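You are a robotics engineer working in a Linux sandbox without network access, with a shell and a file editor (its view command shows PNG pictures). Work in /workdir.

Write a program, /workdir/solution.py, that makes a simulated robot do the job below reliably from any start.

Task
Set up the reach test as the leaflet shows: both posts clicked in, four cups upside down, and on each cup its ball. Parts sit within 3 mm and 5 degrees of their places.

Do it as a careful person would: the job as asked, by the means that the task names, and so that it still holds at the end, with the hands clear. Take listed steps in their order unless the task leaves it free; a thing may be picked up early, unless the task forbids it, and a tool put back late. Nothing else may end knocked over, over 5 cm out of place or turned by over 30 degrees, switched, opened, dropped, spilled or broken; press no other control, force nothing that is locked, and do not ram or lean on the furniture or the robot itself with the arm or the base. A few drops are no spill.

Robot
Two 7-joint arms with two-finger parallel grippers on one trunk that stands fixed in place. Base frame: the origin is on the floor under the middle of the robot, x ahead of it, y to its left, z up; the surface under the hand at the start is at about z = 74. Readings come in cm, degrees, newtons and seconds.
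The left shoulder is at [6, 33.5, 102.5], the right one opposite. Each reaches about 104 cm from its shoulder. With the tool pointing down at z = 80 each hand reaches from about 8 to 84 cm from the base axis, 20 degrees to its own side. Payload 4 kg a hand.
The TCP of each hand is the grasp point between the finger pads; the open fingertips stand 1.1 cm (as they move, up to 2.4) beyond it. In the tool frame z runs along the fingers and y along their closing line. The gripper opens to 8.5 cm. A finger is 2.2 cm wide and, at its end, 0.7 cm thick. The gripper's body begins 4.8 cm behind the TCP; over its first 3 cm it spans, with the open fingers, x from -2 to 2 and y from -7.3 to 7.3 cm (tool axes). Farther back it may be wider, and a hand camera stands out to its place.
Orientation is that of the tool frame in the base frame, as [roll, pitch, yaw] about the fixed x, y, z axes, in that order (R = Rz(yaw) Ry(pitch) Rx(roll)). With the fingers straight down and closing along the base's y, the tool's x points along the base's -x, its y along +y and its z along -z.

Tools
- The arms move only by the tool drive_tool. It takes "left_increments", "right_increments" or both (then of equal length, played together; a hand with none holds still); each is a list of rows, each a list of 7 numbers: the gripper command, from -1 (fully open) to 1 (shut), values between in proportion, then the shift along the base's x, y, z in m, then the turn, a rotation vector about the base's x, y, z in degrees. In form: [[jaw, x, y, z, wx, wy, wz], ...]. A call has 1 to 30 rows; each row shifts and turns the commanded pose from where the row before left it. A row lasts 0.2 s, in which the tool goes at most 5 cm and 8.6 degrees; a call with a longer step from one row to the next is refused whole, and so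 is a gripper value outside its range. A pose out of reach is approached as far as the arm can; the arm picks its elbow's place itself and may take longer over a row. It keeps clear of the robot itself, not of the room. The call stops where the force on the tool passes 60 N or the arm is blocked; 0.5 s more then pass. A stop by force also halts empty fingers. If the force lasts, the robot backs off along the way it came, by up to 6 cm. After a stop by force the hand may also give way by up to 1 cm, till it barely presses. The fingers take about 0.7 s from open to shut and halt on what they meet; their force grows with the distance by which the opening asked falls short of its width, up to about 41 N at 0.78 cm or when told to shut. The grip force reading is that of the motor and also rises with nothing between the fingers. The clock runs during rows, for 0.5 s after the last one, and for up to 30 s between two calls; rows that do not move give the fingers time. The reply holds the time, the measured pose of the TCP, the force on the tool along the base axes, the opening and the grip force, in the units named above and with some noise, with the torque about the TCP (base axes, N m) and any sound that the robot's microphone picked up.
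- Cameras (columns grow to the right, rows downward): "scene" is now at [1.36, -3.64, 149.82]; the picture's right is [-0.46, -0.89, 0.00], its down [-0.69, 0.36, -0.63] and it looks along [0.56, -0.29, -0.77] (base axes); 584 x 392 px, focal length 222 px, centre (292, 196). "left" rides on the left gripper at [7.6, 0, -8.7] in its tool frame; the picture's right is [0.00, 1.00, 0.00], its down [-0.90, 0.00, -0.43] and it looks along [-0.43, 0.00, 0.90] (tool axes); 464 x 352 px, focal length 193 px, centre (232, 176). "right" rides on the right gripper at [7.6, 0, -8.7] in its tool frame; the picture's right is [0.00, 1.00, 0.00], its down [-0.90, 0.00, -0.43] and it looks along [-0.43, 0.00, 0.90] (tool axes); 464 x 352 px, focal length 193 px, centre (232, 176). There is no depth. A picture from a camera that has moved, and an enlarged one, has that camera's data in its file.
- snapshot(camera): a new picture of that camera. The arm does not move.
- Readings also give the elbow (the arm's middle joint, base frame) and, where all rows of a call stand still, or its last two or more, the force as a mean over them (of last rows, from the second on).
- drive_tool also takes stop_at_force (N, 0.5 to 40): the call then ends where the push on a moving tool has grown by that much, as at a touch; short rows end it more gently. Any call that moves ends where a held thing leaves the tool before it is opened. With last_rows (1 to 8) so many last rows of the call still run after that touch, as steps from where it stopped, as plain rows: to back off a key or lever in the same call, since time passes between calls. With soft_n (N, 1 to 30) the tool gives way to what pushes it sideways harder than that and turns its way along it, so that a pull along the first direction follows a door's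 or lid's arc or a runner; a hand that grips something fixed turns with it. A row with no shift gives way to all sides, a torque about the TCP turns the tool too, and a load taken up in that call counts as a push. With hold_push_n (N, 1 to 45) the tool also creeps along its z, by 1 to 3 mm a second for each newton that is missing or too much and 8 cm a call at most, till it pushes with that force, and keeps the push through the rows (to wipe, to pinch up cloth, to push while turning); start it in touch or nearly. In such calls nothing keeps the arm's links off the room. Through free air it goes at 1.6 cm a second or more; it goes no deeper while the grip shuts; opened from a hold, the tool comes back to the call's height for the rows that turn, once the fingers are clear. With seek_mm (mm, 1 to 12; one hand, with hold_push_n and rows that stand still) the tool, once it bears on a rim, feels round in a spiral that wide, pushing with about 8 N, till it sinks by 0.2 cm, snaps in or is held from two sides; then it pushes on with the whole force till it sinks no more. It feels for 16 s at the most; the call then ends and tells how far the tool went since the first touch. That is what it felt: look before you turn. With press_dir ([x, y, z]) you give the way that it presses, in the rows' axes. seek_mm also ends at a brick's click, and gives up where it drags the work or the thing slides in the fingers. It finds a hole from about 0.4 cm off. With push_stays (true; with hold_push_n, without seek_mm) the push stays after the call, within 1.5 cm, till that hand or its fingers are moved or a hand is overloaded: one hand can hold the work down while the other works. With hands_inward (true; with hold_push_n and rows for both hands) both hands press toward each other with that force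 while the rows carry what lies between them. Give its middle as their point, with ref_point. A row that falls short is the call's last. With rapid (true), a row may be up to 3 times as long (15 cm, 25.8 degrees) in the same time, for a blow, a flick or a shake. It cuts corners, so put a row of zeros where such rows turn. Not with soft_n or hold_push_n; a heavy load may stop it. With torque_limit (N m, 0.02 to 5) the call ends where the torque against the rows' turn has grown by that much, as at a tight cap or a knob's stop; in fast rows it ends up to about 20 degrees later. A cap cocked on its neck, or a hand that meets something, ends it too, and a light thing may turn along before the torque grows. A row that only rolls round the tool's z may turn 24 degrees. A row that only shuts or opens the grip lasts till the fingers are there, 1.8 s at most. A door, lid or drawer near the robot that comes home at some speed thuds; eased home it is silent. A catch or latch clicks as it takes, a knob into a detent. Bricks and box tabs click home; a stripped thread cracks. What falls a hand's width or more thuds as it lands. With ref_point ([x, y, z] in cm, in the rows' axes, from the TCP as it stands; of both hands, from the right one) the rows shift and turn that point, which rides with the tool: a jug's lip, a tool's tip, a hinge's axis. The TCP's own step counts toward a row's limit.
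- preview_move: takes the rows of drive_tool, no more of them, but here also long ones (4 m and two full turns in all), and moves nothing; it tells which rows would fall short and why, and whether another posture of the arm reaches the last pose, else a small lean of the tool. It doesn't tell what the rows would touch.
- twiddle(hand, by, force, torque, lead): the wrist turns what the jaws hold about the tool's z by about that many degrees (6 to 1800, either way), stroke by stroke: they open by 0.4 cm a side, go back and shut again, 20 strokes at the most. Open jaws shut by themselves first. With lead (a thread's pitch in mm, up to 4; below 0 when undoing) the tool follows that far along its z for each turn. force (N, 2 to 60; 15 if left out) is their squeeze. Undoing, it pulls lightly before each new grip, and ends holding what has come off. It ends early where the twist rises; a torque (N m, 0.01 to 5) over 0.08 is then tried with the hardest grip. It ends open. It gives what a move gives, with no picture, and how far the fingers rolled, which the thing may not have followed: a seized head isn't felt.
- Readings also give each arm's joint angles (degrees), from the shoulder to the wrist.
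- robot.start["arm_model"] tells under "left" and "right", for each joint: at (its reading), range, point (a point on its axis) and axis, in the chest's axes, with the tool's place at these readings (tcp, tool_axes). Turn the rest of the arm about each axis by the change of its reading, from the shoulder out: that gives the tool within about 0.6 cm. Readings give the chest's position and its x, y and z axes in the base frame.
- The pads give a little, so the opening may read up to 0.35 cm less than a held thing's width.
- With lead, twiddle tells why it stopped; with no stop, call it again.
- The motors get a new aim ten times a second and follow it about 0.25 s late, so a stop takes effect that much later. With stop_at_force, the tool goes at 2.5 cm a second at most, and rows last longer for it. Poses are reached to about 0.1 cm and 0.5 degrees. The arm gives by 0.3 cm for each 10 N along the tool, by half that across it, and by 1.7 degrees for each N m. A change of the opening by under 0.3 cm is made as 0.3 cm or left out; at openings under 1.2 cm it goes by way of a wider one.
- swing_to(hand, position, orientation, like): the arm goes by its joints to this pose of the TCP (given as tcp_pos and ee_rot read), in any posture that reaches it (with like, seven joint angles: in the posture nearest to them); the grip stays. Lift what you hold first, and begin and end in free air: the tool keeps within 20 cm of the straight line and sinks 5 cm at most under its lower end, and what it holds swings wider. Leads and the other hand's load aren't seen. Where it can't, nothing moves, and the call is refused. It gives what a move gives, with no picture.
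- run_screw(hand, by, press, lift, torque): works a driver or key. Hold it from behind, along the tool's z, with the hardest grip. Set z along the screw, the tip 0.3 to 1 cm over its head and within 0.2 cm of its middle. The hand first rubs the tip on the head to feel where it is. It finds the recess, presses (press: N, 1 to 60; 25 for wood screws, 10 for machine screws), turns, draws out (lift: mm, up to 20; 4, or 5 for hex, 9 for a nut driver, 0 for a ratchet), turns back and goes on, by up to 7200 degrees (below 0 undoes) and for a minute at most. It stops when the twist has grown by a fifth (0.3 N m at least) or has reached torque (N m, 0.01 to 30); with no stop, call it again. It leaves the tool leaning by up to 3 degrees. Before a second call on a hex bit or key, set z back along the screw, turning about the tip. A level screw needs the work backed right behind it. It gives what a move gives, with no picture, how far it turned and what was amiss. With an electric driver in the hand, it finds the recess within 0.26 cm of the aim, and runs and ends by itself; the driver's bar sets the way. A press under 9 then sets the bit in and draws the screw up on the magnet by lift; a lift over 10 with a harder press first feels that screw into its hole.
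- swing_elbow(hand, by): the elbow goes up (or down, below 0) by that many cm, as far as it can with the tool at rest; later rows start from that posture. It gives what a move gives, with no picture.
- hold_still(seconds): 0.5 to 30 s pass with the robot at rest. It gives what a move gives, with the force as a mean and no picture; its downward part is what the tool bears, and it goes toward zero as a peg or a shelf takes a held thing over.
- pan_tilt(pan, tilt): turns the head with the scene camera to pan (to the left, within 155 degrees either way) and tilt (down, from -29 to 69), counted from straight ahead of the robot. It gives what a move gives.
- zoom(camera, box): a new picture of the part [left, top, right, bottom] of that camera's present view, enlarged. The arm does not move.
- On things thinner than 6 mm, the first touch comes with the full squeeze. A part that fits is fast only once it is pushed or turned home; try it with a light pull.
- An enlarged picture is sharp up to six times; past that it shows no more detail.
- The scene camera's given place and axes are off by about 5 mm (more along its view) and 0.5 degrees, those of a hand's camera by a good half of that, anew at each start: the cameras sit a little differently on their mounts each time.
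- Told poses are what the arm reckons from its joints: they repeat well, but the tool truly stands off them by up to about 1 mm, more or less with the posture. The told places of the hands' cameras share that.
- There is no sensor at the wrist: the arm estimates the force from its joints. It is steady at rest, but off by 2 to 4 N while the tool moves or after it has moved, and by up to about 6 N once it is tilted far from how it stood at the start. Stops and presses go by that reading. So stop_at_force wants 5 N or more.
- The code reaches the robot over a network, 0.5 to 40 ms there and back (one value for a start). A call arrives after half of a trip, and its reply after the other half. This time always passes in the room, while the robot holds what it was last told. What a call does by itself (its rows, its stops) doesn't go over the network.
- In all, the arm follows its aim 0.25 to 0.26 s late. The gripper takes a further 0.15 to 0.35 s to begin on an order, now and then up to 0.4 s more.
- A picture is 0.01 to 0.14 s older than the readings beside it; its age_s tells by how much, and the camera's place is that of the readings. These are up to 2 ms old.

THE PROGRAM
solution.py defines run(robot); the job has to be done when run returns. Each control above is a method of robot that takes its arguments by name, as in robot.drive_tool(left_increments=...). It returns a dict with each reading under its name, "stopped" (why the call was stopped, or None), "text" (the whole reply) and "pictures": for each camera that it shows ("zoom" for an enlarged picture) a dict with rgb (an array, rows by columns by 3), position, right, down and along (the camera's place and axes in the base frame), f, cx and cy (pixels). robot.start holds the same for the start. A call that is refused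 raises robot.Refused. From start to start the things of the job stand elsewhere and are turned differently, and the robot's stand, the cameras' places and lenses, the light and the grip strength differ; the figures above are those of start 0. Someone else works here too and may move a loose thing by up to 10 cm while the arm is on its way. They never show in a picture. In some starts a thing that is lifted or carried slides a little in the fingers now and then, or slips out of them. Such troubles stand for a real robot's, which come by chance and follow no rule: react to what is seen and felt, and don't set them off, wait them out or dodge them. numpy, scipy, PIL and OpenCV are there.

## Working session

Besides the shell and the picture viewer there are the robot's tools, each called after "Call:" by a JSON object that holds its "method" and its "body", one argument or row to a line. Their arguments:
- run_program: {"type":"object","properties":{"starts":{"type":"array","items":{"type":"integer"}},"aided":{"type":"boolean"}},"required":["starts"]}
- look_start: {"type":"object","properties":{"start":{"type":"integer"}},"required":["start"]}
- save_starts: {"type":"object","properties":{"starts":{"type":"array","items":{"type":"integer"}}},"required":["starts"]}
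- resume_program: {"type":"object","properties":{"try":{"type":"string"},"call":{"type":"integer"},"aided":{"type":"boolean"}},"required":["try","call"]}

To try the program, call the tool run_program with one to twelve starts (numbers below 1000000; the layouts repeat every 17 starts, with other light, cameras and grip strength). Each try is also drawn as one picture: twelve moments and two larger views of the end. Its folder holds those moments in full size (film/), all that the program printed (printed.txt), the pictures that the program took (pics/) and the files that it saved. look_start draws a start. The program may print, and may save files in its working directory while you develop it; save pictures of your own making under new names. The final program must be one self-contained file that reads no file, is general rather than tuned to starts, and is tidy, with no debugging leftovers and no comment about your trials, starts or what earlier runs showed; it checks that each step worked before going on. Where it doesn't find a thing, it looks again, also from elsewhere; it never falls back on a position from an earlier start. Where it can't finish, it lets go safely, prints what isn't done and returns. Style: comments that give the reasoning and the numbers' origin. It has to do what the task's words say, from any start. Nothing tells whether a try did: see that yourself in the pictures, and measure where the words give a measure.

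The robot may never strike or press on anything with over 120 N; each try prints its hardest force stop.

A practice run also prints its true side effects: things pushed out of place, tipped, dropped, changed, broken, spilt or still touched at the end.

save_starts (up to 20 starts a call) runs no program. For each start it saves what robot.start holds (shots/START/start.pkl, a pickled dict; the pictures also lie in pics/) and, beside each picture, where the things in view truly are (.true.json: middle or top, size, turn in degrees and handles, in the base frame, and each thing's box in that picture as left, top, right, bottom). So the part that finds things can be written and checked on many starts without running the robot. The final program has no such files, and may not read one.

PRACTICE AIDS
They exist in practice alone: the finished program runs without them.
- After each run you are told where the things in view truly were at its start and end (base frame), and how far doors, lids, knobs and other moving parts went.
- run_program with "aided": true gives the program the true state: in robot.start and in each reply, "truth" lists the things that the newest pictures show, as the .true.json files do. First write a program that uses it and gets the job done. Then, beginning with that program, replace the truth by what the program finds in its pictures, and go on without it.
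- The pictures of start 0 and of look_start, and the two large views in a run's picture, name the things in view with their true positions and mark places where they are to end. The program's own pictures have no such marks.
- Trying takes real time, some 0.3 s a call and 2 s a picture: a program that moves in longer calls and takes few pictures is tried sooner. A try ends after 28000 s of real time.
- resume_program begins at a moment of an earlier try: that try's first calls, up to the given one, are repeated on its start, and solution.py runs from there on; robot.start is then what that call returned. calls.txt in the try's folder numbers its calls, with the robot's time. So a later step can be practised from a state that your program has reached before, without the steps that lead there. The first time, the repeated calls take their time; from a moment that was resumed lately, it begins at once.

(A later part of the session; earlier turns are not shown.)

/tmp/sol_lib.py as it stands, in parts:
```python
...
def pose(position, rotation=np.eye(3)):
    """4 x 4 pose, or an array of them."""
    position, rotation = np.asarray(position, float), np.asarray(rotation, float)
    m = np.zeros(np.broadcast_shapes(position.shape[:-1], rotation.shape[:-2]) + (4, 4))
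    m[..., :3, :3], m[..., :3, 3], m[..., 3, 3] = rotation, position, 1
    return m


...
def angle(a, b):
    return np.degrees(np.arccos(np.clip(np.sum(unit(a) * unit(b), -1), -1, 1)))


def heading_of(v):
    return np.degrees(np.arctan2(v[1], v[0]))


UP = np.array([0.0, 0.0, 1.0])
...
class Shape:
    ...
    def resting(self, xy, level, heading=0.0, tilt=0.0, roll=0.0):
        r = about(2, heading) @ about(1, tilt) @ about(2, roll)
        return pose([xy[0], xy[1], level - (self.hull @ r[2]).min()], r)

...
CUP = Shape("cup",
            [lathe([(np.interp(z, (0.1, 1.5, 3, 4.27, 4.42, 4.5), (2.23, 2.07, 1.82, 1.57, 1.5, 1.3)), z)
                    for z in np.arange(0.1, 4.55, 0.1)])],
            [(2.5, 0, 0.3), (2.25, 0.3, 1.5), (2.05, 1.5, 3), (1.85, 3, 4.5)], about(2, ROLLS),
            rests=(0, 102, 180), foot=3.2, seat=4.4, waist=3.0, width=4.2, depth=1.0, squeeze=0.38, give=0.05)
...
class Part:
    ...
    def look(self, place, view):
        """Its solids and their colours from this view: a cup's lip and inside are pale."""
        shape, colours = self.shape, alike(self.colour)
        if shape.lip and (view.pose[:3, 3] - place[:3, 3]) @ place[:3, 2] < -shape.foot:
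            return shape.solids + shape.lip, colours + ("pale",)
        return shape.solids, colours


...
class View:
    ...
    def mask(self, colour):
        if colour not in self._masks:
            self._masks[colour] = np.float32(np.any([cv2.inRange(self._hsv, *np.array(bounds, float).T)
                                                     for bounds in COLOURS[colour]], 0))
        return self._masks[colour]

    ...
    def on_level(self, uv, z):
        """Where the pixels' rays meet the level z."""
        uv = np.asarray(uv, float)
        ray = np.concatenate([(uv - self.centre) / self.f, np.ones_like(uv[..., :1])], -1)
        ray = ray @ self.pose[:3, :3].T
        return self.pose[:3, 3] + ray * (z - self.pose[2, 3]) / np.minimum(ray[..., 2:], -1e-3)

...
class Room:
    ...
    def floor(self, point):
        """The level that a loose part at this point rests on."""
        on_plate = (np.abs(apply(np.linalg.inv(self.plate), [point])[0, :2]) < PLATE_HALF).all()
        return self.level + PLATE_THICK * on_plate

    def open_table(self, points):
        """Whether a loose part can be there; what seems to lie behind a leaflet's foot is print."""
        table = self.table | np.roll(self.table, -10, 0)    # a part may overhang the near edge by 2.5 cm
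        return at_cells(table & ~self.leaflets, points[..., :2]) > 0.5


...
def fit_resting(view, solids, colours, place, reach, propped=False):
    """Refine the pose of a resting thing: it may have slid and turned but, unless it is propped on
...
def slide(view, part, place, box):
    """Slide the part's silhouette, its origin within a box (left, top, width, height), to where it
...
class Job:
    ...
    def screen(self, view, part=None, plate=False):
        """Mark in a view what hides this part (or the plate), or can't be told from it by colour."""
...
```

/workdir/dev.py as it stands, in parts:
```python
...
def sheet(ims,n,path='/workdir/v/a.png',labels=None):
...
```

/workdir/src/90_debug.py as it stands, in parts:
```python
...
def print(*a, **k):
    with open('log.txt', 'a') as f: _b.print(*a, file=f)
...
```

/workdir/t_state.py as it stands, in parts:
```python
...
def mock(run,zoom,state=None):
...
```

```bash
cd /workdir && cat src/50_plan.py src/90_debug.py t_state.py; cat resume.txt; cat mk.sh tr.sh lg.sh
```

```text
# ---------------------------------------------------------------- planning

HOVER = 6.0                             # the hand looks from this far above its work, then goes straight down
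PLAY = 1.6                              # the fingers open this much wider than the part
SWIVELS = np.arange(-60, 61, 15)
LEANS = np.arange(-150, 151, 15)
# Costs of picking and placing: about 6 with room to spare, 17 with gaps of 2 or 3 mm, 50 with 1.5 mm.
AWKWARD, HOPELESS = 17, 50

# Poses for a part, the cost of getting on from each to its seat, and whether they are that seat.
Goals = namedtuple("Goals", "poses onward seated")
Grasp = namedtuple("Grasp", "cost hand tool swivel goals")


def grasps(shape):
    """Tool poses (ROLLS x LEANS) in a part's frame. All close across its axis; a positive lean
    lowers the camera's side, so that it sees under the part."""
    steep = (np.abs(LEANS) > 110)[:, None]      # from its lower end, with the tips short of its top
    return (pose(steep * shape.waist * UP, slants(ROLLS, LEANS) @ POINT_DOWN)
            @ pose((shape.depth - 0.5 * steep - fingertip(shape.width)) * UP))


def lean_of(tools):
    return np.degrees(np.arctan2(-tools[..., 2, 0], -tools[..., 2, 2]))


class Planner:
    """Chooses postures and ways that keep an arm clear of the room, the parts and the other arm."""

    def __init__(self, hands, parts):
        self.hands, self.parts, self.room = hands, parts, None
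        self.random = np.random.default_rng(0)

    def distance(self, points, without):
        """From points (n x 3) to the room and to all parts but those named; right up to about 8 cm."""
        distance = self.room.distance(points)
        for part in self.parts:
            if part.pose is not None and part not in without:
                near = np.abs(points - part.pose[:3, 3]).max(1) < 16
                distance[near] = np.minimum(distance[near], part.shape.distance(part.pose, points[near]))
        return distance

    def gaps(self, hand, centres, radii, without=None):
        """Least gap between an arm's spheres (... x n x 3) and all but the table top."""
        other = self.hands[self.hands[0] is hand]
        robot = np.r_[np.column_stack(arm_spheres(other.arm, other.joints)),
                      np.c_[apply(other.tool, [[0, 0, -3], [2, 0, -12], [0, 0, -21]]), [8, 9.5, 5]],
                      [[0, 0, z, 14] for z in range(80, 151, 10)]]                  # trunk and head
        points = centres.reshape(-1, 3)
        distance = np.minimum(self.distance(points, (without, hand.part)),
                              (cdist(points, robot[:, :3]) - robot[:, 3]).min(1))
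        return (distance.reshape(centres.shape[:-1]) - radii).min(-1)

    def rate(self, hand, tools, width, without=None, rise=HOVER, play=PLAY):
        """The cost (inf where it can't be done) and the best elbow swivel for coming down by `rise`
        to each tool pose, and working the fingers there round something this wide. An easy one
        costs about 2."""
        cost = np.full((len(tools), len(SWIVELS)), np.inf)
        lean = lean_of(tools)
        # Coming straight down needs a level closing line; a joint near its end throws the elbow about.
        some = np.flatnonzero((np.abs(tools[:, 2, 1]) < 0.2) & (lean > -50) & (lean < 70))
        q = hand.arm.inverse(np.stack([tools[some], shifted(tools[some], rise * UP)])[:, :, None], SWIVELS)
        slack = hand.arm.slack(q).min(0) * (np.abs(q[1] - q[0]).max(-1) < 30)
        usable = slack.max(1) > 10
        if usable.any():
            some, q, slack = some[usable], np.nan_to_num(q[:, usable]), slack[usable]
            bulk = np.unique(np.r_[hand_spheres(width), hand_spheres(width + play)], axis=0)
            centres = apply(tools[some], bulk[:, :3])
            hand_gap = np.min([self.gaps(hand, centres + up * UP, bulk[:, 3], without)
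                               for up in np.linspace(0, rise, 4)], 0)
            hand_gap[(centres[..., 2] - bulk[:, 3]).min(1) < self.room.level + 0.25] = 0
            arm_gap = self.gaps(hand, *arm_spheres(hand.arm, q)).min(0)
            sight = apply(tools[some], np.linspace(CAMERA[:3, 3], 0, 6)[1:-1])
            blind = self.gaps(hand, sight, 1.0, without) < 0
            with np.errstate(divide="ignore"):
                of_hand = 2 / np.maximum(hand_gap - 0.1, 0) + ((lean[some] - 30) / 35) ** 2 + 5 * blind
                of_arm = 4 / np.maximum(arm_gap - 0.7, 0) + 8 / np.maximum(slack - 10, 0)
            cost[some] = of_hand[:, None] + of_arm + (SWIVELS / 60) ** 2
        return cost.min(1), SWIVELS[cost.argmin(1)]

    def doubt(self, part, shape=()):
        """Random extra costs for a part that gave trouble, so that what failed isn't just repeated."""
        return part.troubles * self.random.uniform(0, 2, shape)

    def best_placing(self, hand, joints, part, in_hand, goals):
        """(cost, goal pose, swivel) for the easiest of the goals, from these joint angles and with
        the part held like this."""
        tools = goals.poses @ np.linalg.inv(in_hand)
        cost, swivel = self.rate(hand, tools, part.shape.width, part)
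        cost += goals.onward + np.nan_to_num(np.abs(hand.arm.inverse(tools, swivel) - joints).max(1)) / 80
        return cost.min(), goals.poses[cost.argmin()], swivel[cost.argmin()]

    def best_picking(self, part, place, goals):
        """The easiest grasp that gets the part from this place to one of the goals."""
        best = Grasp(np.inf, None, None, None, goals)
        tools = place @ grasps(part.shape)
        for hand in self.hands:
            cost, swivel = (a.reshape(tools.shape[:2]) for a in
                            self.rate(hand, tools.reshape(-1, 4, 4), part.shape.width, part))
            cost += self.doubt(part, cost.shape)
            if goals.seated and part.shape.kind == "post":
                cost[:, LEANS < 25] = np.inf        # the disc would hide the peg from the camera
            for k in sorted(zip(cost.argmin(0), range(len(LEANS))), key=cost.__getitem__):
                if cost[k] < best.cost:
                    total = cost[k] + self.best_placing(hand, hand.arm.inverse(tools[k], swivel[k]), part,
                                                        part.shape.held(place, tools[k]), goals)[0]
                    if total < best.cost:
                        best = Grasp(total, hand, tools[k], swivel[k], goals)
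        return best

    def seat(self, part):
        return Goals(part.goal(self.room.plate) @ part.shape.twins, 0.0, True)

    def free_places(self, part):
        """Where on the bare table the part can be let go, to stand or to lie with its top toward the
        robot. It may be let go 25 degrees askew: a cup topples from 48, a post on its disc from 70."""
        shape, level = part.shape, self.room.level
        spots = np.array([[x, y, level + 1] for x in range(32, 60, 2) for y in range(-32, 31, 2)])
        space = np.where(self.room.open_table(spots), self.distance(spots, [part]), 0)
        crowding = np.maximum(8 - space, 0) + np.linalg.norm(spots[:, :2] - [44, -5], axis=1) / 10
        rolls, spheres = pose(np.zeros(3), about(2, ROLLS)), shape.spheres()
        poses, onward = [], []

        def offer(places, cost):
            places = np.reshape([p for p in places if self.clearance(part, p, spheres) > 2], (-1, 1, 4, 4))
            poses.append((places @ (shape.twins if shape is BALL else rolls)).reshape(-1, 4, 4))
            onward.append(np.full(len(poses[-1]), min(cost, 40)))

        for _ in range(4):
            spot = spots[crowding.argmin()]
            crowding[np.linalg.norm(spots - spot, axis=1) < 9] = np.inf
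            if shape is not TALL_POST:      # on its 2 cm peg that would tip too easily
                standing = shape.resting(spot, level)
                cost = self.best_picking(part, standing, self.seat(part)).cost
                offer([standing], cost)
                if shape is CUP:
                    offer([shape.resting(spot, level, heading, 25) for heading in ROLLS], cost + 1)
            after = Goals(poses[-1], onward[-1], False) if shape is CUP else self.seat(part)
            for tilt, heading in product(shape.rests[1:2], range(120, 241, 30)):
                middle = spot + (shape.foot - 3) * about(2, heading)[:, 0]
                lying = [shape.resting(middle, level, heading, tilt + askew) for askew in (0, 25)]
                cost = self.best_picking(part, lying[0], after).cost if len(after.poses) else np.inf
                offer(lying[:1], cost)
                offer(lying[1:], cost + 1)
        if not sum(map(len, poses)):
            raise Trouble("no free place on the table")
        return Goals(np.concatenate(poses), np.concatenate(onward), False)

    def clearance(self, part, place, spheres):
        return (self.distance(apply(place, spheres[:, :3]), [part]) - spheres[:, 3]).min()

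    def best_shove(self, part):
        """The easiest way to push a part into the open with the shut fingers: a Grasp whose tool
        pose is behind the part, and how far to push from there."""
        hull, spheres = apply(part.pose, part.shape.hull), part.shape.spheres()
        middle, fingers = (hull.min(0) + hull.max(0)) / 2, hand_spheres(0)
        turns = slants(ROLLS, (-30, -15, 0, 15, 30, 45)) @ POINT_DOWN
        best = (Grasp(np.inf, None, None, None, None), None)
        for roll, sign in product(range(len(ROLLS)), (1, -1)):
            way = sign * turns[roll, 0, :, 1]       # along the closing line, with a finger's flat back
            # The tips, 0.7 cm thick, start 0.7 cm behind the part and pass over the 1.2 cm plate.
            start = middle - way * (((middle - hull) @ way).max() + 1.4)
            start[2] = self.room.floor(middle) + 1.55
            tools = pose(start, turns[roll]) @ pose(-fingertip(0) * UP)
            tools[:, 2, 3] += start[2] - (apply(tools, fingers[:, :3])[..., 2] - fingers[:, 3]).min(1)
            for hand in self.hands:
                cost, swivel = self.rate(hand, tools, 0, play=0)
                for length in np.arange(2, 13, 2) if np.isfinite(cost.min()) else ():
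                    cost = np.maximum(cost, self.rate(hand, shifted(tools, length * way), 0, part, play=0)[0])
                    if self.clearance(part, shifted(part.pose, length * way + 0.5 * UP), spheres) < 0:
                        break
                    end = np.array([[*(middle + length * way)[:2], self.room.level + 0.6]])
                    space = np.where(self.room.open_table(end + 8 * way), self.distance(end, [part]), 0)[0]
                    k = cost.argmin()
                    total = cost[k] + 3 * max(7 - space, 0) + length / 4 + self.doubt(part)
                    if length > 2 and total < best[0].cost:
                        best = (Grasp(total, hand, tools[k], swivel[k], None), length * way)
        return best

    def way(self, hand, target, swivel):
        """Joint postures to pass on the way to the target, the last being the target's own."""
        arm, bulk = hand.arm, hand.bulk()
        start, end = hand.joints, arm.inverse(target, swivel)
        if arm.slack(end) < 0:
            raise Trouble("out of reach")

        def gaps_at(q):
            centres = apply(arm.forward(q)[2], bulk[:, :3])
            # The arm model is good to 1 cm, and the links' spheres are 1 cm larger than the links.
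            return np.min([self.gaps(hand, centres, bulk[:, 3]),
                           (centres[..., 2] - bulk[:, 3]).min(-1) - self.room.level,
                           self.gaps(hand, *arm_spheres(arm, q)) + 1], 0)

        def raised(tool, turned, heights):
            postures = [arm.inverse(shifted(tool, height * UP), turned) for height in heights]
            return [[q] for q in postures if arm.slack(q) > 0]

        outs = [[]] + raised(hand.tool, arm.swivel(start), (5, 12))
        ins = [[]] + raised(target, swivel, (5, 12))
        middle = (([start] + outs[-1])[-1] + ([end] + ins[-1])[-1]) / 2
        detours = [q for q in middle + self.random.normal(0, 16, (60, 7)) if arm.slack(q) > 0]
        routes = [a + b for a in outs for b in ins] + [outs[-1] + [q] + ins[-1] for q in detours]
        needed = min(1.5, gaps_at(np.array([start, end])).min() - 0.3)
        best = (np.inf, None)
        for route in routes:
            stops = [start, *route, end]
            q = np.concatenate([np.linspace(a, b, int(np.abs(b - a).max() / 2) + 2)
                                for a, b in zip(stops, stops[1:])])
            gaps = gaps_at(q)
            crowding = np.sum(np.maximum(3.5 - gaps, 0) ** 2)
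            if gaps.min() > needed:
                best = min(best, (crowding + len(q) / 10, stops), key=lambda option: option[0])
                if crowding < 3:
                    break
        if best[1] is None:
            raise Trouble("no clear way")
        return [q for a, b in zip(best[1], best[1][1:]) for q in legs(arm, a, b)]

    def go(self, hand, target, swivel):
        stops = self.way(hand, target, swivel)
        while stops:
            try:
                hand.swing(hand.arm.forward(stops[0])[2] if stops[1:] else target, stops[0])
                stops.pop(0)
            except Refusal:
                if np.abs(stops[0] - hand.joints).max() < 15:
                    raise
                stops.insert(0, (hand.joints + stops[0]) / 2)


def legs(arm, start, end):
    """Halve a swing till each piece is well within swing_to's bounds (20 cm aside, 5 cm down) and
    leaves no doubt about which way round the tool turns."""
    track = arm.forward(np.linspace(start, end, 21))[2][:, :3, 3]
    aside = np.linalg.norm(track - np.linspace(track[0], track[-1], 21), axis=1).max()
    if aside < 12 and track[:, 2].min() > track[[0, -1], 2].min() - 3 and np.abs(end - start).max() < 100:
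        return [end]
    return legs(arm, start, (start + end) / 2) + legs(arm, (start + end) / 2, end)


# ======== dev only
import time as _t, traceback as _tb, pickle as _pk
np.set_printoptions(precision=2, suppress=True, linewidth=200)
import builtins as _b
def print(*a, **k):
    with open('log.txt', 'a') as f: _b.print(*a, file=f)
_N = [0]; _J = [None]; _calls = [0]
def _log(*a): print(f"[{_calls[0]} {_J[0].link.readings['time_s']:.0f}s]" if _J[0] else '', *a, flush=True)
_call = Link.call
def _lcall(self, control, **a):
    _calls[0] += 1
    r = _call(self, control, **a)
    extra = [l for l in r.get('text', '').split('\n') if any(k in l.lower() for k in ('heard', 'touch'))]
    if (r.get("stopped") or extra) and not QUIET or 'hold_push_n' in a or a.get('stop_at_force', 0) == 6:
        side = a.get('hand') or ('left' if 'left_increments' in a else 'right')
        _log('   ', control, side, 'z', r[side + '_tcp_pos'][2], 'F', r[side + '_force'], 'stopped:', str(r.get('stopped'))[:110], [e[:70] for e in extra])
    return r
Link.call = _lcall
SAVE = True; QUIET = False
_vi = View.__init__
def _vinit(self, picture, gain=1.0, mount=np.eye(4)):
    _vi(self, picture, gain, mount); self.gain = gain; self.name = picture
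View.__init__ = _vinit
_base = [0]
_fit = fit
def fit(views, solids, colour, in_camera, spread, reach, start=0.0):
    import sys
    x, s, v = _fit(views, solids, colour, in_camera, spread, reach, start)
    f = sys._getframe(1); names = []
    while f: names.append(f.f_code.co_name); f = f.f_back
    who = next((n for n in names if n in ('centre_ball', 'measure_held', 'seat_offset', 'calibrate', 'follow', 'pick', 'check_placed', 'find_part', 'find_plate', 'search')), '?')
    if who not in ('find_part', 'find_plate', 'search'):
        _N[0] += 1
        _log(f'  fit#{_N[0]} {who} {'+'.join(colour)} x={x} sup={s:.2f} vis={v:.2f}')
        ims = []
        for view in views:
            im = np.uint8(np.clip(view.rgb * 255, 0, 255)); im[view.hidden > 0] //= np.array([1, 2, 1], np.uint8)
            pl = in_camera(x, view); p, n = view.outline(solids, pl); uv = view.pixels(apply(pl, p))
            off, seen = view.edges(colour, uv, n, 5, view.f / pl[2, 3]) if colour == ('blue',) else view.rim(uv, n, 3)
            for (u, w), o in zip(uv, off): cv2.circle(im, (int(u * 16), int(w * 16)), 16, (0, 255, 0) if abs(o) < max(1.2, .09 * view.f / pl[2, 3]) else (255, 0, 0), -1, cv2.LINE_AA, 4)
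            ims.append(im)
        if len(views) == 1 and SAVE:
            _pk.dump(dict(pic={**view.name, 'rgb': cv2.imencode('.png', view.name['rgb'], [cv2.IMWRITE_PNG_COMPRESSION, 3])[1]}, gain=view.gain, pose=view.pose, hidden=np.packbits(view.hidden > 0), place=pl, first=in_camera(0 * x, view), colour=colour, solids=solids, who=who), open(f'f{_N[0]:03d}.pkl', 'wb'))
        if len(ims) == 2: ims = [np.hstack([ims[0], cv2.resize(ims[1], (524, 352))])]
        if len(ims) == 8: ims = [np.vstack([np.hstack(ims[:4]), np.hstack(ims[4:])])]
        cv2.imwrite(f'f{_N[0]:03d}_{who}.jpg', ims[0][..., ::-1])
    return x, s, v
def _wrap(cls, name, show):
    old = getattr(cls, name)
    def new(self, *a, **k):
        t = _t.process_time(); r = old(self, *a, **k); m = show(self, a, r)
        if m: _log(name, m, f'({_t.process_time() - t:.1f})')
        return r
    setattr(cls, name, new)
def _tl(T): return f'{T[:3, 3]} roll {np.degrees(np.arctan2(-T[0, 1], T[1, 1])):.0f} lean {lean_of(T):.0f}'
_wrap(Job, 'choose', lambda s, a, r: f'{a[0].name} at {a[0].pose[:3, 3]} tilt {angle(a[0].pose[:3, 2], UP):.0f} seated={r.goals.seated} cost {r.cost:.1f} ' + (f'{r.hand.side} {_tl(r.tool)} sw {r.swivel}' if r.hand else ''))
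_wrap(Planner, 'best_shove', lambda s, a, r: f'cost {r[0].cost:.1f} ' + (f'{r[0].hand.side} {_tl(r[0].tool)} push {r[1]}' if r[0].hand else ''))
_wrap(Job, 'carry', lambda s, a, r: '' if a[1].seated else f'aside to {r[:3, 3]} tilt {angle(r[:3, 2], UP):.0f} {_tl(a[0].tool)}')
_wrap(Planner, 'way', lambda s, a, r: f'{a[0].side} {_tl(a[1])} sw {a[2]} legs {len(r)}')
_wrap(Hand, 'grip', lambda s, a, r: f'{a[0]:.2f} -> {s.opening} F {s.read("grip_force")}' if s.asked < s.opening - .05 or a[0] < 4.5 else '')
_wrap(Job, 'calibrate', lambda s, a, r: f'plate {s.plate[:3, 3]}')
def _keep(s, a, r):
    _pk.dump(dict(plate=s.plate, level=s.level, mounts=[c.mount for c in (s.head, s.hands[0].camera, s.hands[1].camera)], parts=[(p.pose, p.placed) for p in s.parts], start=_S[0], asked=[h.asked for h in s.hands]), open(f'state{_calls[0]}.pkl', 'wb'))
    m = [p.name for p in s.parts if p.pose is None]
    return 'missing ' + str(m) if m else ''
_wrap(Job, 'survey', _keep)
def _leaf(s, a, r):
    room = s.planner.room; pts = GRID[room.leaflets & (GRID[..., 1] < 12)]
    if len(pts):
        v = s.head.zoom(np.c_[pts, np.full(len(pts), s.level)], 0); cv2.imwrite('leaflet.png', np.uint8(np.clip(v.name['rgb'] * v.gain, 0, 255))[..., ::-1])
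_wrap(Job, 'calibrate', _leaf)
_S = [None]
import os as _os
_inj = open('/workdir/inject.txt').read().split() if _os.path.exists('/workdir/inject.txt') else None
_rng = [None]; _dropped = []
_swing = Hand.swing
def _iswing(self, target, joints):
    _swing(self, target, joints)
    if _inj and self.part is not None:
        _rng[0] = _rng[0] or np.random.default_rng(int(abs(_S[0]['left_tcp_pos'][0] * 100 + _S[0]['right_tcp_pos'][1] * 1e4)) + int(_inj[2]))
        if self.part.shape.kind in _inj[3:] and self.part not in _dropped and len(_dropped) < int(_inj[1]) and _rng[0].random() < float(_inj[0]):
            _dropped.append(self.part); asked = self.asked
            _log('Inject drop', self.part.name, self.tool[:3, 3]); self.grip(7.5); self.drive(3); self.grip(asked)
            raise Trouble('injected')
Hand.swing = _iswing
_lg = Job.let_go
def _letgo(self):
    import sys
    e = sys.exc_info()[1]
    if not isinstance(e, Trouble): print('Error', ''.join(_tb.format_exc().splitlines(True)[-7:]))
    _lg(self)
Job.let_go = _letgo
def run(robot):
    import os, types
    try:
        if set(robot.start.get('pictures', {})) >= {'left', 'right'}:
            _S[0] = robot.start
            _J[0] = job = Job(robot)
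            job.run()
        else:
            f, _, code = open('/workdir/resume.txt').read().partition('\n'); d = _pk.load(open('/workdir/runs/' + f, 'rb')); _S[0] = d['start']
            _base[0] = _calls[0] = int(f.split('state')[1][:-4])
            _J[0] = job = Job(types.SimpleNamespace(start=d['start']))
            job.link.robot = robot; job.link.readings.update(robot.start)
            job.plate, job.level, job.calibrated = d['plate'], d['level'], True
            for c, m in zip((job.head, job.hands[0].camera, job.hands[1].camera), d['mounts']): c.mount = m
            for p, (a, b) in zip(job.parts, d['parts']): p.pose, p.placed = a, b
            for h, a in zip(job.hands, d['asked']): h.asked = a
            job.planner.room = Room([job.screen(job.head.snapshot())], job.level, job.plate)
            exec(code.strip() or 'job.run()', {**globals(), 'job': job})
    except Exception: print(''.join(_tb.format_exc().splitlines(True)[-7:]))
    _log('placed', sum(p.placed for p in job.parts))
import sys,time,types
from dev import *
from lib import *
np.set_printoptions(precision=1,suppress=True,linewidth=200)
def tl(T): return f'{T[:3,3]} r{np.degrees(np.arctan2(-T[0, 1], T[1, 1])):.0f} l{lean_of(T):.0f}'
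def mock(run,zoom,state=None):
    st=pickle.load(open(f'{run}/state{state}.pkl' if state else sorted(glob.glob(run+'/state*.pkl'),key=lambda f:int(f.split('state')[1][:-4]))[-1],'rb'))
    class R:
        class Refused(Exception): pass
        start=st['start']
        def snapshot(s,camera): return {'pictures':{'scene':loadpic(sorted(glob.glob(f'{run}/pics/*_scene.png'))[-1])}}
        def zoom(s,camera,box): return {'pictures':{'zoom':loadpic(f'{run}/pics/{zoom}_zoom.png')}}
        def swing_to(s,hand,position,orientation,like): return {hand+'_tcp_pos':position,hand+'_ee_rot':orientation,hand+'_joint angles':like,'stopped':None}
    j=Job(R()); j.plate,j.level,j.calibrated=st['plate'],st['level'],True
    for c,m in zip((j.head,j.hands[0].camera,j.hands[1].camera),st['mounts']): c.mount=m
    for p,(a,b) in zip(j.parts,st['parts']): p.pose,p.placed=a,b
    for h in j.hands:
        T=pose([52, 34 * h.outward, 114], about(2, 60 * h.outward) @ POINT_DOWN); h.swing(T,h.arm.inverse(T,0))
    j.check_placed=lambda:None
    j.survey(); return j
def play(j):
  for p in j.parts:
    if p.placed: continue
    if p.pose is None: print('  ',p.name,'missing'); p.pose,p.placed=p.goal(j.plate),True; continue
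    out=f'   {p.name}'
    for k in range(5):
        t=time.time(); g=j.choose(p,False)
        out+=f' | t{angle(p.pose[:3,2],UP):.0f} c{g.cost:.0f}'
        if g.cost>50:
            g,push=j.planner.best_shove(p); out+=f' shove c{g.cost:.0f}'
            if g.hand is None: break
            out+=f' {g.hand.side[0]} {tl(g.tool)} {push} {time.time()-t:.0f}s'; p.pose=shifted(p.pose,push); p.pose[2,3]+=j.planner.room.floor(p.pose[:3,3])-apply(p.pose,p.shape.hull)[:,2].min(); continue
        out+=f' {g.hand.side[0]} l{lean_of(g.tool):.0f}'
        if g.goals.seated: break
        ih=p.shape.held(p.pose,g.tool); goal=j.planner.best_placing(g.hand,g.hand.arm.inverse(g.tool,g.swivel),p,ih,g.goals)[1]; tilt=angle(goal[:3,2],UP)
        out+=f' w{p.shape.span(ih) if p.shape.squeeze else 0:.2f} -> t{tilt:.0f} {tl(goal@np.linalg.inv(ih))} {time.time()-t:.0f}s'
        p.pose=p.shape.resting(goal[:3,3],j.level,heading_of(goal[:3,2]),0 if tilt<45 else p.shape.rests[1])
    print(out,flush=True); p.pose,p.placed=p.goal(j.plate),True
if __name__=='__main__':
  for s,n in (('7','452'),('8','140'),('9','273'),('10','218')):
    print(s); play(mock(f'runs/025_start{s}',n))
048_start221/state47.pkl
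for k in range(5):
    job.survey()
    if job.parts[0].placed: break
    try: job.transfer(job.parts[0], False)
    except Trouble as t: print(t); job.parts[0].troubles += 1; job.let_go()
#!/bin/sh
cd /workdir
if [ "$1" = final ]; then cat src/[0-8]*.py > solution.py; else cat src/*.py > solution.py; fi
python -m pyflakes solution.py 2>/dev/null | head; python -m py_compile solution.py; wc -l solution.py
#!/bin/sh
for f in runs/$1*/log.txt; do [ -f $f ] && cp $f ${f%log.txt}printed.txt; done
# tr.sh RUNPREFIX: troubles and non-routine events only
for d in runs/$1*; do echo "== $d"; grep -v '^\s*$' $d/printed.txt | grep -E "^[A-Z]|Inject|missing|seated=False|best_shove|aside to|Error|cost (1[5-9]|[2-9][0-9]|inf)" | sed -E 's/stopped in row [0-9]+ \((left|right) hand\): //; s/the force on the tool changed by as much.*/FORCE/; s/; the commanded pose.*//; s/ +/ /g' | cut -c1-150 | uniq | head -${2:-14}; done
#!/bin/sh
for f in runs/$1*/log.txt; do [ -f $f ] && cp $f ${f%log.txt}printed.txt; done
# lg.sh run [grep-args]: log without routine lines
grep -v '^\s*$' runs/$1/printed.txt | grep -v -E "check_placed|search| way |calibrate" | sed -E 's/stopped in row [0-9]+ \((left|right) hand\): //; s/the force on the tool changed by as much.*/FORCE/; s/; the commanded pose.*//; s/ +/ /g' | cut -c1-150
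```

```bash
cd /workdir && cat > t_black2.py <<'E'
from t_state import *
np.set_printoptions(precision=2)
def trace(view, part, room):
    shape = part.shape
    pixels = np.dstack(np.indices(view.hidden.shape)[::-1])
    possible = (view.hidden == 0) & room.open_table(view.on_level(pixels, room.level + 2))
    _, _, stats, middles = cv2.connectedComponentsWithStats(np.uint8(view.mask(part.colour) * possible))
    matches = []
    for stat, middle in zip(stats[1:], middles[1:]):
        spot = view.on_level(middle, room.level + 2)
        scale = view.f / np.linalg.norm(spot - view.pose[:3, 3])
        least, margin = (0.5, int(2 * scale)) if shape is CUP else (3, 0)
        if stat[cv2.CC_STAT_AREA] < least * scale ** 2: continue
        box = stat[:4] + margin * np.array([-1, -1, 2, 2])
        ms=[]
        for tilt in shape.rests:
            lying = 0 < tilt < 180
            for heading in range(0, 360, 15) if lying else (0, 30, 60) if shape.kind == "post" else (0,):
                ms.append(slide(view, part, shape.resting(spot, room.floor(spot), heading, tilt), box))
        ms.sort(key=lambda m:-m[0])
        print('blob',spot,stat[-1]/scale**2)
        for s,p in ms[:3]:
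            r=fit_resting(view, *part.look(p, view), p, 0.6)
            print('    ',round(s,2),p[:3,3],angle(p[:3,2],UP).round(),heading_of(p[:3,2]).round(),'->',r[0][:3,3],round(r[1],2),round(r[2],2),room.open_table(r[0][:3,3]))
    return possible
if __name__=='__main__':
    ims=[]
    for z,s in (('262',225),('238',203)):
        j=mock('runs/052_start227',z,s); p=j.parts[3]; v=j.overviews[0]; p.pose=None; j.screen(v,p)
        print([(q.name,q.placed,None if q.pose is None else q.pose[:3,3]) for q in j.parts])
        poss=trace(v,p,j.planner.room)
        im=np.uint8(np.clip(v.rgb*255,0,255)); m=im.copy(); m[v.mask(p.colour)>0]=(255,0,0); m[~poss]//=2
        ims+=[im,m]
    sheet(ims,2)
E
python t_black2.py; cat lib.py | head -40
```

```text
[('tall post', True, array([ 59.34, -18.74,  82.84])), ('short post', True, array([59.29, -8.33, 79.47])), ('yellow cup', False, array([31.42, -8.21, 77.22])), ('black cup', False, None), ('red cup', False, array([48.78,  6.36, 77.22])), ('purple cup', False, array([69.45, -3.97, 77.22])), ('blue ball', False, array([ 65.95, -25.17,  76.02])), ('pink ball', False, array([ 42.86, -12.87,  76.02])), ('white ball', False, array([ 45.99, -41.97,  76.02])), ('yellow ball', False, array([ 59.51, -39.29,  76.03]))]
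blob [ 68.79 -29.98  76.03] 0.94464130372443
     0.56 [ 67.08 -30.34  75.82] 102.0 0.0 -> [ 67.36 -30.34  75.83] 0.55 0.88 True
     0.55 [ 66.   -32.25  75.82] 102.0 -45.0 -> [ 66.32 -32.47  75.83] 0.2 1.0 True
     0.55 [ 68.41 -33.    75.82] 102.0 -60.0 -> [ 68.69 -33.22  75.83] 0.4 1.0 True
blob [ 65.86 -11.59  76.03] 12.505227011016332
     0.61 [ 60.27 -11.21  75.82] 102.0 30.0 -> [ 60.95 -11.4   75.85] 0.33 0.67 True
     0.59 [ 65.28 -12.3   75.82] 102.0 -90.0 -> [ 65.2  -12.64  75.82] 0.94 0.65 True
     0.58 [ 65.1  -12.1   75.82] 102.0 -105.0 -> [ 65.6  -11.72  75.84] 0.82 0.65 True
blob [ 63.31 -26.01  76.03] 2.2809445068429643
     0.61 [ 61.01 -28.84  75.82] 102.0 15.0 -> [ 60.36 -29.38  75.81] 0.74 1.0 True
     0.55 [ 61.21 -28.9   75.82] 102.0 0.0 -> [ 60.39 -29.4   75.8 ] 0.74 1.0 True
     0.54 [ 60.84 -28.62  75.82] 102.0 30.0 -> [ 60.43 -29.29  75.82] 0.67 1.0 True
blob [ 61.99 -30.06  76.03] 0.84309164580632
     0.62 [ 60.93 -28.9   75.82] 102.0 15.0 -> [ 60.35 -29.39  75.81] 0.74 1.0 True
     0.62 [ 61.41 -29.71  75.82] 102.0 0.0 -> [ 60.52 -29.4   75.79] 0.63 1.0 True
     0.62 [ 61.45 -30.56  75.82] 102.0 -15.0 -> [ 61.21 -30.8   75.82] 0.48 1.0 True
blob [ 59.38 -21.54  76.03] 5.259478280689804
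     0.61 [ 58.18 -20.45  77.02] 102.0 -30.0 -> [ 58.34 -20.59  77.03] 0.44 0.67 True
     0.59 [ 53.9  -21.22  77.02] 102.0 -45.0 -> [ 54.21 -21.32  77.03] 0.15 1.0 True
     0.59 [ 56.11 -17.91  77.02] 102.0 -15.0 -> [ 56.01 -17.76  77.02] 0.24 0.75 True
blob [ 56.75 -39.41  76.03] 0.6852676210283084
     0.4 [ 58.75 -40.    75.82] 102.0 -135.0 -> [ 58.75 -40.    75.82] 0.0 0.08 True
     0.4 [ 58.35 -39.85  75.82] 102.0 -150.0 -> [ 58.45 -39.92  75.83] 1.0 0.04 True
     0.4 [ 59.59 -37.95  75.82] 102.0 75.0 -> [ 59.59 -37.95  75.82] 0.0 0.08 True
blob [ 58.71 -11.07  76.03] 5.256332842869776
     0.71 [ 57.92 -11.07  77.02] 102.0 15.0 -> [ 57.67 -11.27  77.02] 0.27 0.79 True
     0.7 [ 58.14 -10.96  77.02] 102.0 30.0 -> [ 57.61 -11.08  77.01] 0.24 0.75 True
     0.68 [ 57.79 -10.74  77.02] 102.0 0.0 -> [ 57.39 -10.81  77.01] 0.18 0.74 True
blob [ 55.15 -30.    76.03] 0.8010953682540156
     0.63 [ 54.21 -29.7   75.82] 102.0 0.0 -> [ 53.41 -29.48  75.8 ] 0.75 1.0 True
     0.63 [ 54.22 -30.66  75.82] 102.0 -15.0 -> [ 54.1  -30.78  75.82] 0.56 1.0 True
     0.61 [ 56.15 -29.02  75.33] 180.0 0.0 -> [ 56.24 -29.26  75.33] 0.46 1.0 True
blob [ 48.15 -30.07  76.03] 1.188820818033203
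     0.63 [ 49.59 -29.3   75.33] 180.0 0.0 -> [ 49.6  -29.35  75.32] 0.41 1.0 True
     0.53 [ 50.78 -31.74  75.82] 102.0 -45.0 -> [ 50.03 -31.39  75.8 ] 0.32 1.0 True
     0.53 [ 50.87 -31.3   75.82] 102.0 -30.0 -> [ 50.12 -30.92  75.8 ] 0.52 1.0 True
blob [ 47.98 -10.66  76.03] 9.268757144831897
     0.68 [ 49.52 -17.83  75.33] 180.0 0.0 -> [ 50.2  -17.54  75.34] 0.22 1.0 True
     0.54 [53.66 -6.38 75.82] 102.0 15.0 -> [53.35 -6.38 75.82] 0.17 1.0 True
     0.52 [53.86 -5.37 75.82] 102.0 30.0 -> [54.39 -6.08 75.84] 0.21 1.0 True
blob [ 45.16 -29.89  76.03] 1.453308776791305
     0.58 [ 46.75 -29.06  75.33] 180.0 0.0 -> [ 47.53 -29.29  75.35] 0.28 1.0 True
     0.41 [ 47.29 -31.7   75.82] 102.0 -90.0 -> [ 47.63 -31.66  75.83] 0.5 1.0 True
     0.38 [ 47.63 -31.82  75.82] 102.0 -75.0 -> [ 47.66 -31.75  75.82] 0.45 1.0 True
blob [ 17.26 -40.85  76.03] 16.798606474679755
     0.45 [ 16.94 -40.68  75.82] 102.0 60.0 -> [ 16.22 -40.87  75.82] 0.69 0.42 True
     0.43 [ 16.25 -40.57  75.82] 102.0 75.0 -> [ 16.2  -40.65  75.83] 0.71 0.45 True
     0.43 [ 17.52 -40.73  75.82] 102.0 45.0 -> [ 17.63 -40.87  75.83] 0.15 0.54 True
[('tall post', True, array([ 59.34, -18.74,  82.85])), ('short post', True, array([59.25, -8.32, 79.47])), ('yellow cup', True, array([59.22, -8.5 , 82.82])), ('black cup', False, None), ('red cup', False, array([48.78,  6.36, 77.22])), ('purple cup', False, array([69.45, -3.97, 77.22])), ('blue ball', False, array([ 65.95, -25.17,  76.02])), ('pink ball', False, array([ 42.86, -12.87,  76.02])), ('white ball', False, array([ 45.99, -41.97,  76.02])), ('yellow ball', False, array([ 59.51, -39.29,  76.03]))]
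blob [ 68.75 -29.99  76.03] 1.0015580698689266
     0.57 [ 67.05 -30.35  75.82] 102.0 0.0 -> [ 67.34 -30.32  75.83] 0.5 0.88 True
     0.55 [ 66.19 -32.33  75.82] 102.0 -45.0 -> [ 66.57 -32.49  75.83] 0.32 1.0 True
     0.55 [ 68.38 -33.01  75.82] 102.0 -60.0 -> [ 68.63 -33.22  75.83] 0.36 1.0 True
blob [ 65.65 -12.21  76.03] 7.749757476442288
     0.62 [ 60.39 -11.23  75.82] 102.0 30.0 -> [ 60.77 -11.63  75.84] 0.11 0.67 True
     0.6 [ 60.3  -11.69  75.82] 102.0 15.0 -> [ 60.47 -11.92  75.83] 0.15 0.74 True
     0.57 [ 60.36 -11.38  75.82] 102.0 45.0 -> [ 60.53 -11.43  75.83] 0.35 0.74 True
blob [ 63.3  -26.02  76.03] 2.3070523451354514
     0.61 [ 61.   -28.85  75.82] 102.0 15.0 -> [ 60.35 -29.37  75.81] 0.78 1.0 True
     0.55 [ 61.2  -28.91  75.82] 102.0 0.0 -> [ 60.37 -29.39  75.8 ] 0.78 1.0 True
     0.54 [ 60.83 -28.63  75.82] 102.0 30.0 -> [ 60.51 -29.13  75.82] 0.5 1.0 True
blob [ 62.02 -30.05  76.03] 0.8170115478411037
     0.62 [ 60.96 -28.89  75.82] 102.0 15.0 -> [ 60.35 -29.38  75.81] 0.74 1.0 True
     0.62 [ 61.24 -29.64  75.82] 102.0 0.0 -> [ 60.39 -29.43  75.79] 0.74 1.0 True
     0.62 [ 61.48 -30.55  75.82] 102.0 -15.0 -> [ 61.24 -30.81  75.82] 0.54 1.0 True
blob [ 59.39 -21.56  76.03] 5.260839712051186
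     0.61 [ 58.   -20.42  77.02] 102.0 -30.0 -> [ 58.22 -20.6   77.03] 0.39 0.67 True
     0.59 [ 53.91 -21.24  77.02] 102.0 -45.0 -> [ 54.15 -21.26  77.03] 0.21 1.0 True
     0.59 [ 56.13 -17.93  77.02] 102.0 -15.0 -> [ 55.62 -18.01  77.01] 0.68 0.79 True
blob [ 56.75 -39.41  76.03] 0.68526762080294
     0.4 [ 58.75 -40.    75.82] 102.0 -135.0 -> [ 58.75 -40.    75.82] 0.0 0.08 True
     0.4 [ 58.35 -39.85  75.82] 102.0 -150.0 -> [ 58.56 -40.07  75.83] 1.0 0.12 True
     0.4 [ 59.59 -37.95  75.82] 102.0 75.0 -> [ 59.59 -37.95  75.82] 0.0 0.08 True
blob [ 58.99 -11.3   76.03] 6.314610872128674
     0.73 [ 58.55 -11.52  77.02] 102.0 15.0 -> [ 57.95 -11.82  77.01] 0.23 0.79 True
     0.7 [ 58.3  -11.78  77.02] 102.0 0.0 -> [ 58.07 -12.17  77.02] 0.23 0.76 True
     0.7 [ 58.55 -11.52  77.02] 102.0 30.0 -> [ 57.95 -11.75  77.01] 0.26 0.82 True
blob [ 55.13 -29.92  76.03] 0.8005208394260902
     0.63 [ 54.2  -30.58  75.82] 102.0 -15.0 -> [ 54.02 -30.78  75.82] 0.56 1.0 True
     0.63 [ 54.16 -29.77  75.82] 102.0 0.0 -> [ 53.41 -29.49  75.8 ] 0.75 1.0 True
     0.62 [ 56.29 -29.15  75.33] 180.0 0.0 -> [ 56.21 -29.27  75.33] 0.36 1.0 True
blob [ 48.13 -30.1   76.03] 1.2336935543048597
     0.62 [ 49.57 -29.33  75.33] 180.0 0.0 -> [ 49.67 -29.36  75.33] 0.39 1.0 True
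     0.53 [ 50.86 -31.33  75.82] 102.0 -30.0 -> [ 50.1  -30.91  75.8 ] 0.56 1.0 True
     0.53 [ 50.77 -31.77  75.82] 102.0 -45.0 -> [ 50.02 -31.38  75.8 ] 0.32 1.0 True
blob [ 47.98 -10.7   76.03] 9.372270316920465
     0.68 [ 49.38 -17.69  75.33] 180.0 0.0 -> [ 49.89 -17.48  75.34] 0.18 1.0 True
     0.55 [53.69 -6.27 75.82] 102.0 15.0 -> [53.51 -6.47 75.82] 0.23 1.0 True
     0.52 [53.86 -5.41 75.82] 102.0 30.0 -> [53.51 -6.3  75.82] 0.17 1.0 True
blob [ 45.16 -29.92  76.03] 1.4318936069239563
     0.58 [ 46.55 -29.17  75.33] 180.0 0.0 -> [ 47.04 -29.27  75.34] 0.34 1.0 True
     0.41 [ 47.29 -31.72  75.82] 102.0 -90.0 -> [ 47.62 -31.62  75.83] 0.48 1.0 True
     0.38 [ 47.46 -31.78  75.82] 102.0 -75.0 -> [ 47.65 -31.75  75.83] 0.45 1.0 True
blob [ 17.26 -40.87  76.03] 16.95567813313622
     0.45 [ 17.06 -40.64  75.82] 102.0 60.0 -> [ 16.23 -40.83  75.82] 0.69 0.42 True
     0.44 [ 16.24 -40.59  75.82] 102.0 75.0 -> [ 16.21 -40.62  75.82] 0.71 0.45 True
     0.43 [ 17.54 -40.63  75.82] 102.0 45.0 -> [ 17.51 -40.51  75.82] 0.16 0.51 True
import glob
src=''.join(open(f).read() for f in sorted(glob.glob('/workdir/src/[0-8]*.py')))
open('/tmp/sol_lib.py','w').write(src)
exec(compile(src,'/tmp/sol_lib.py','exec'))
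```

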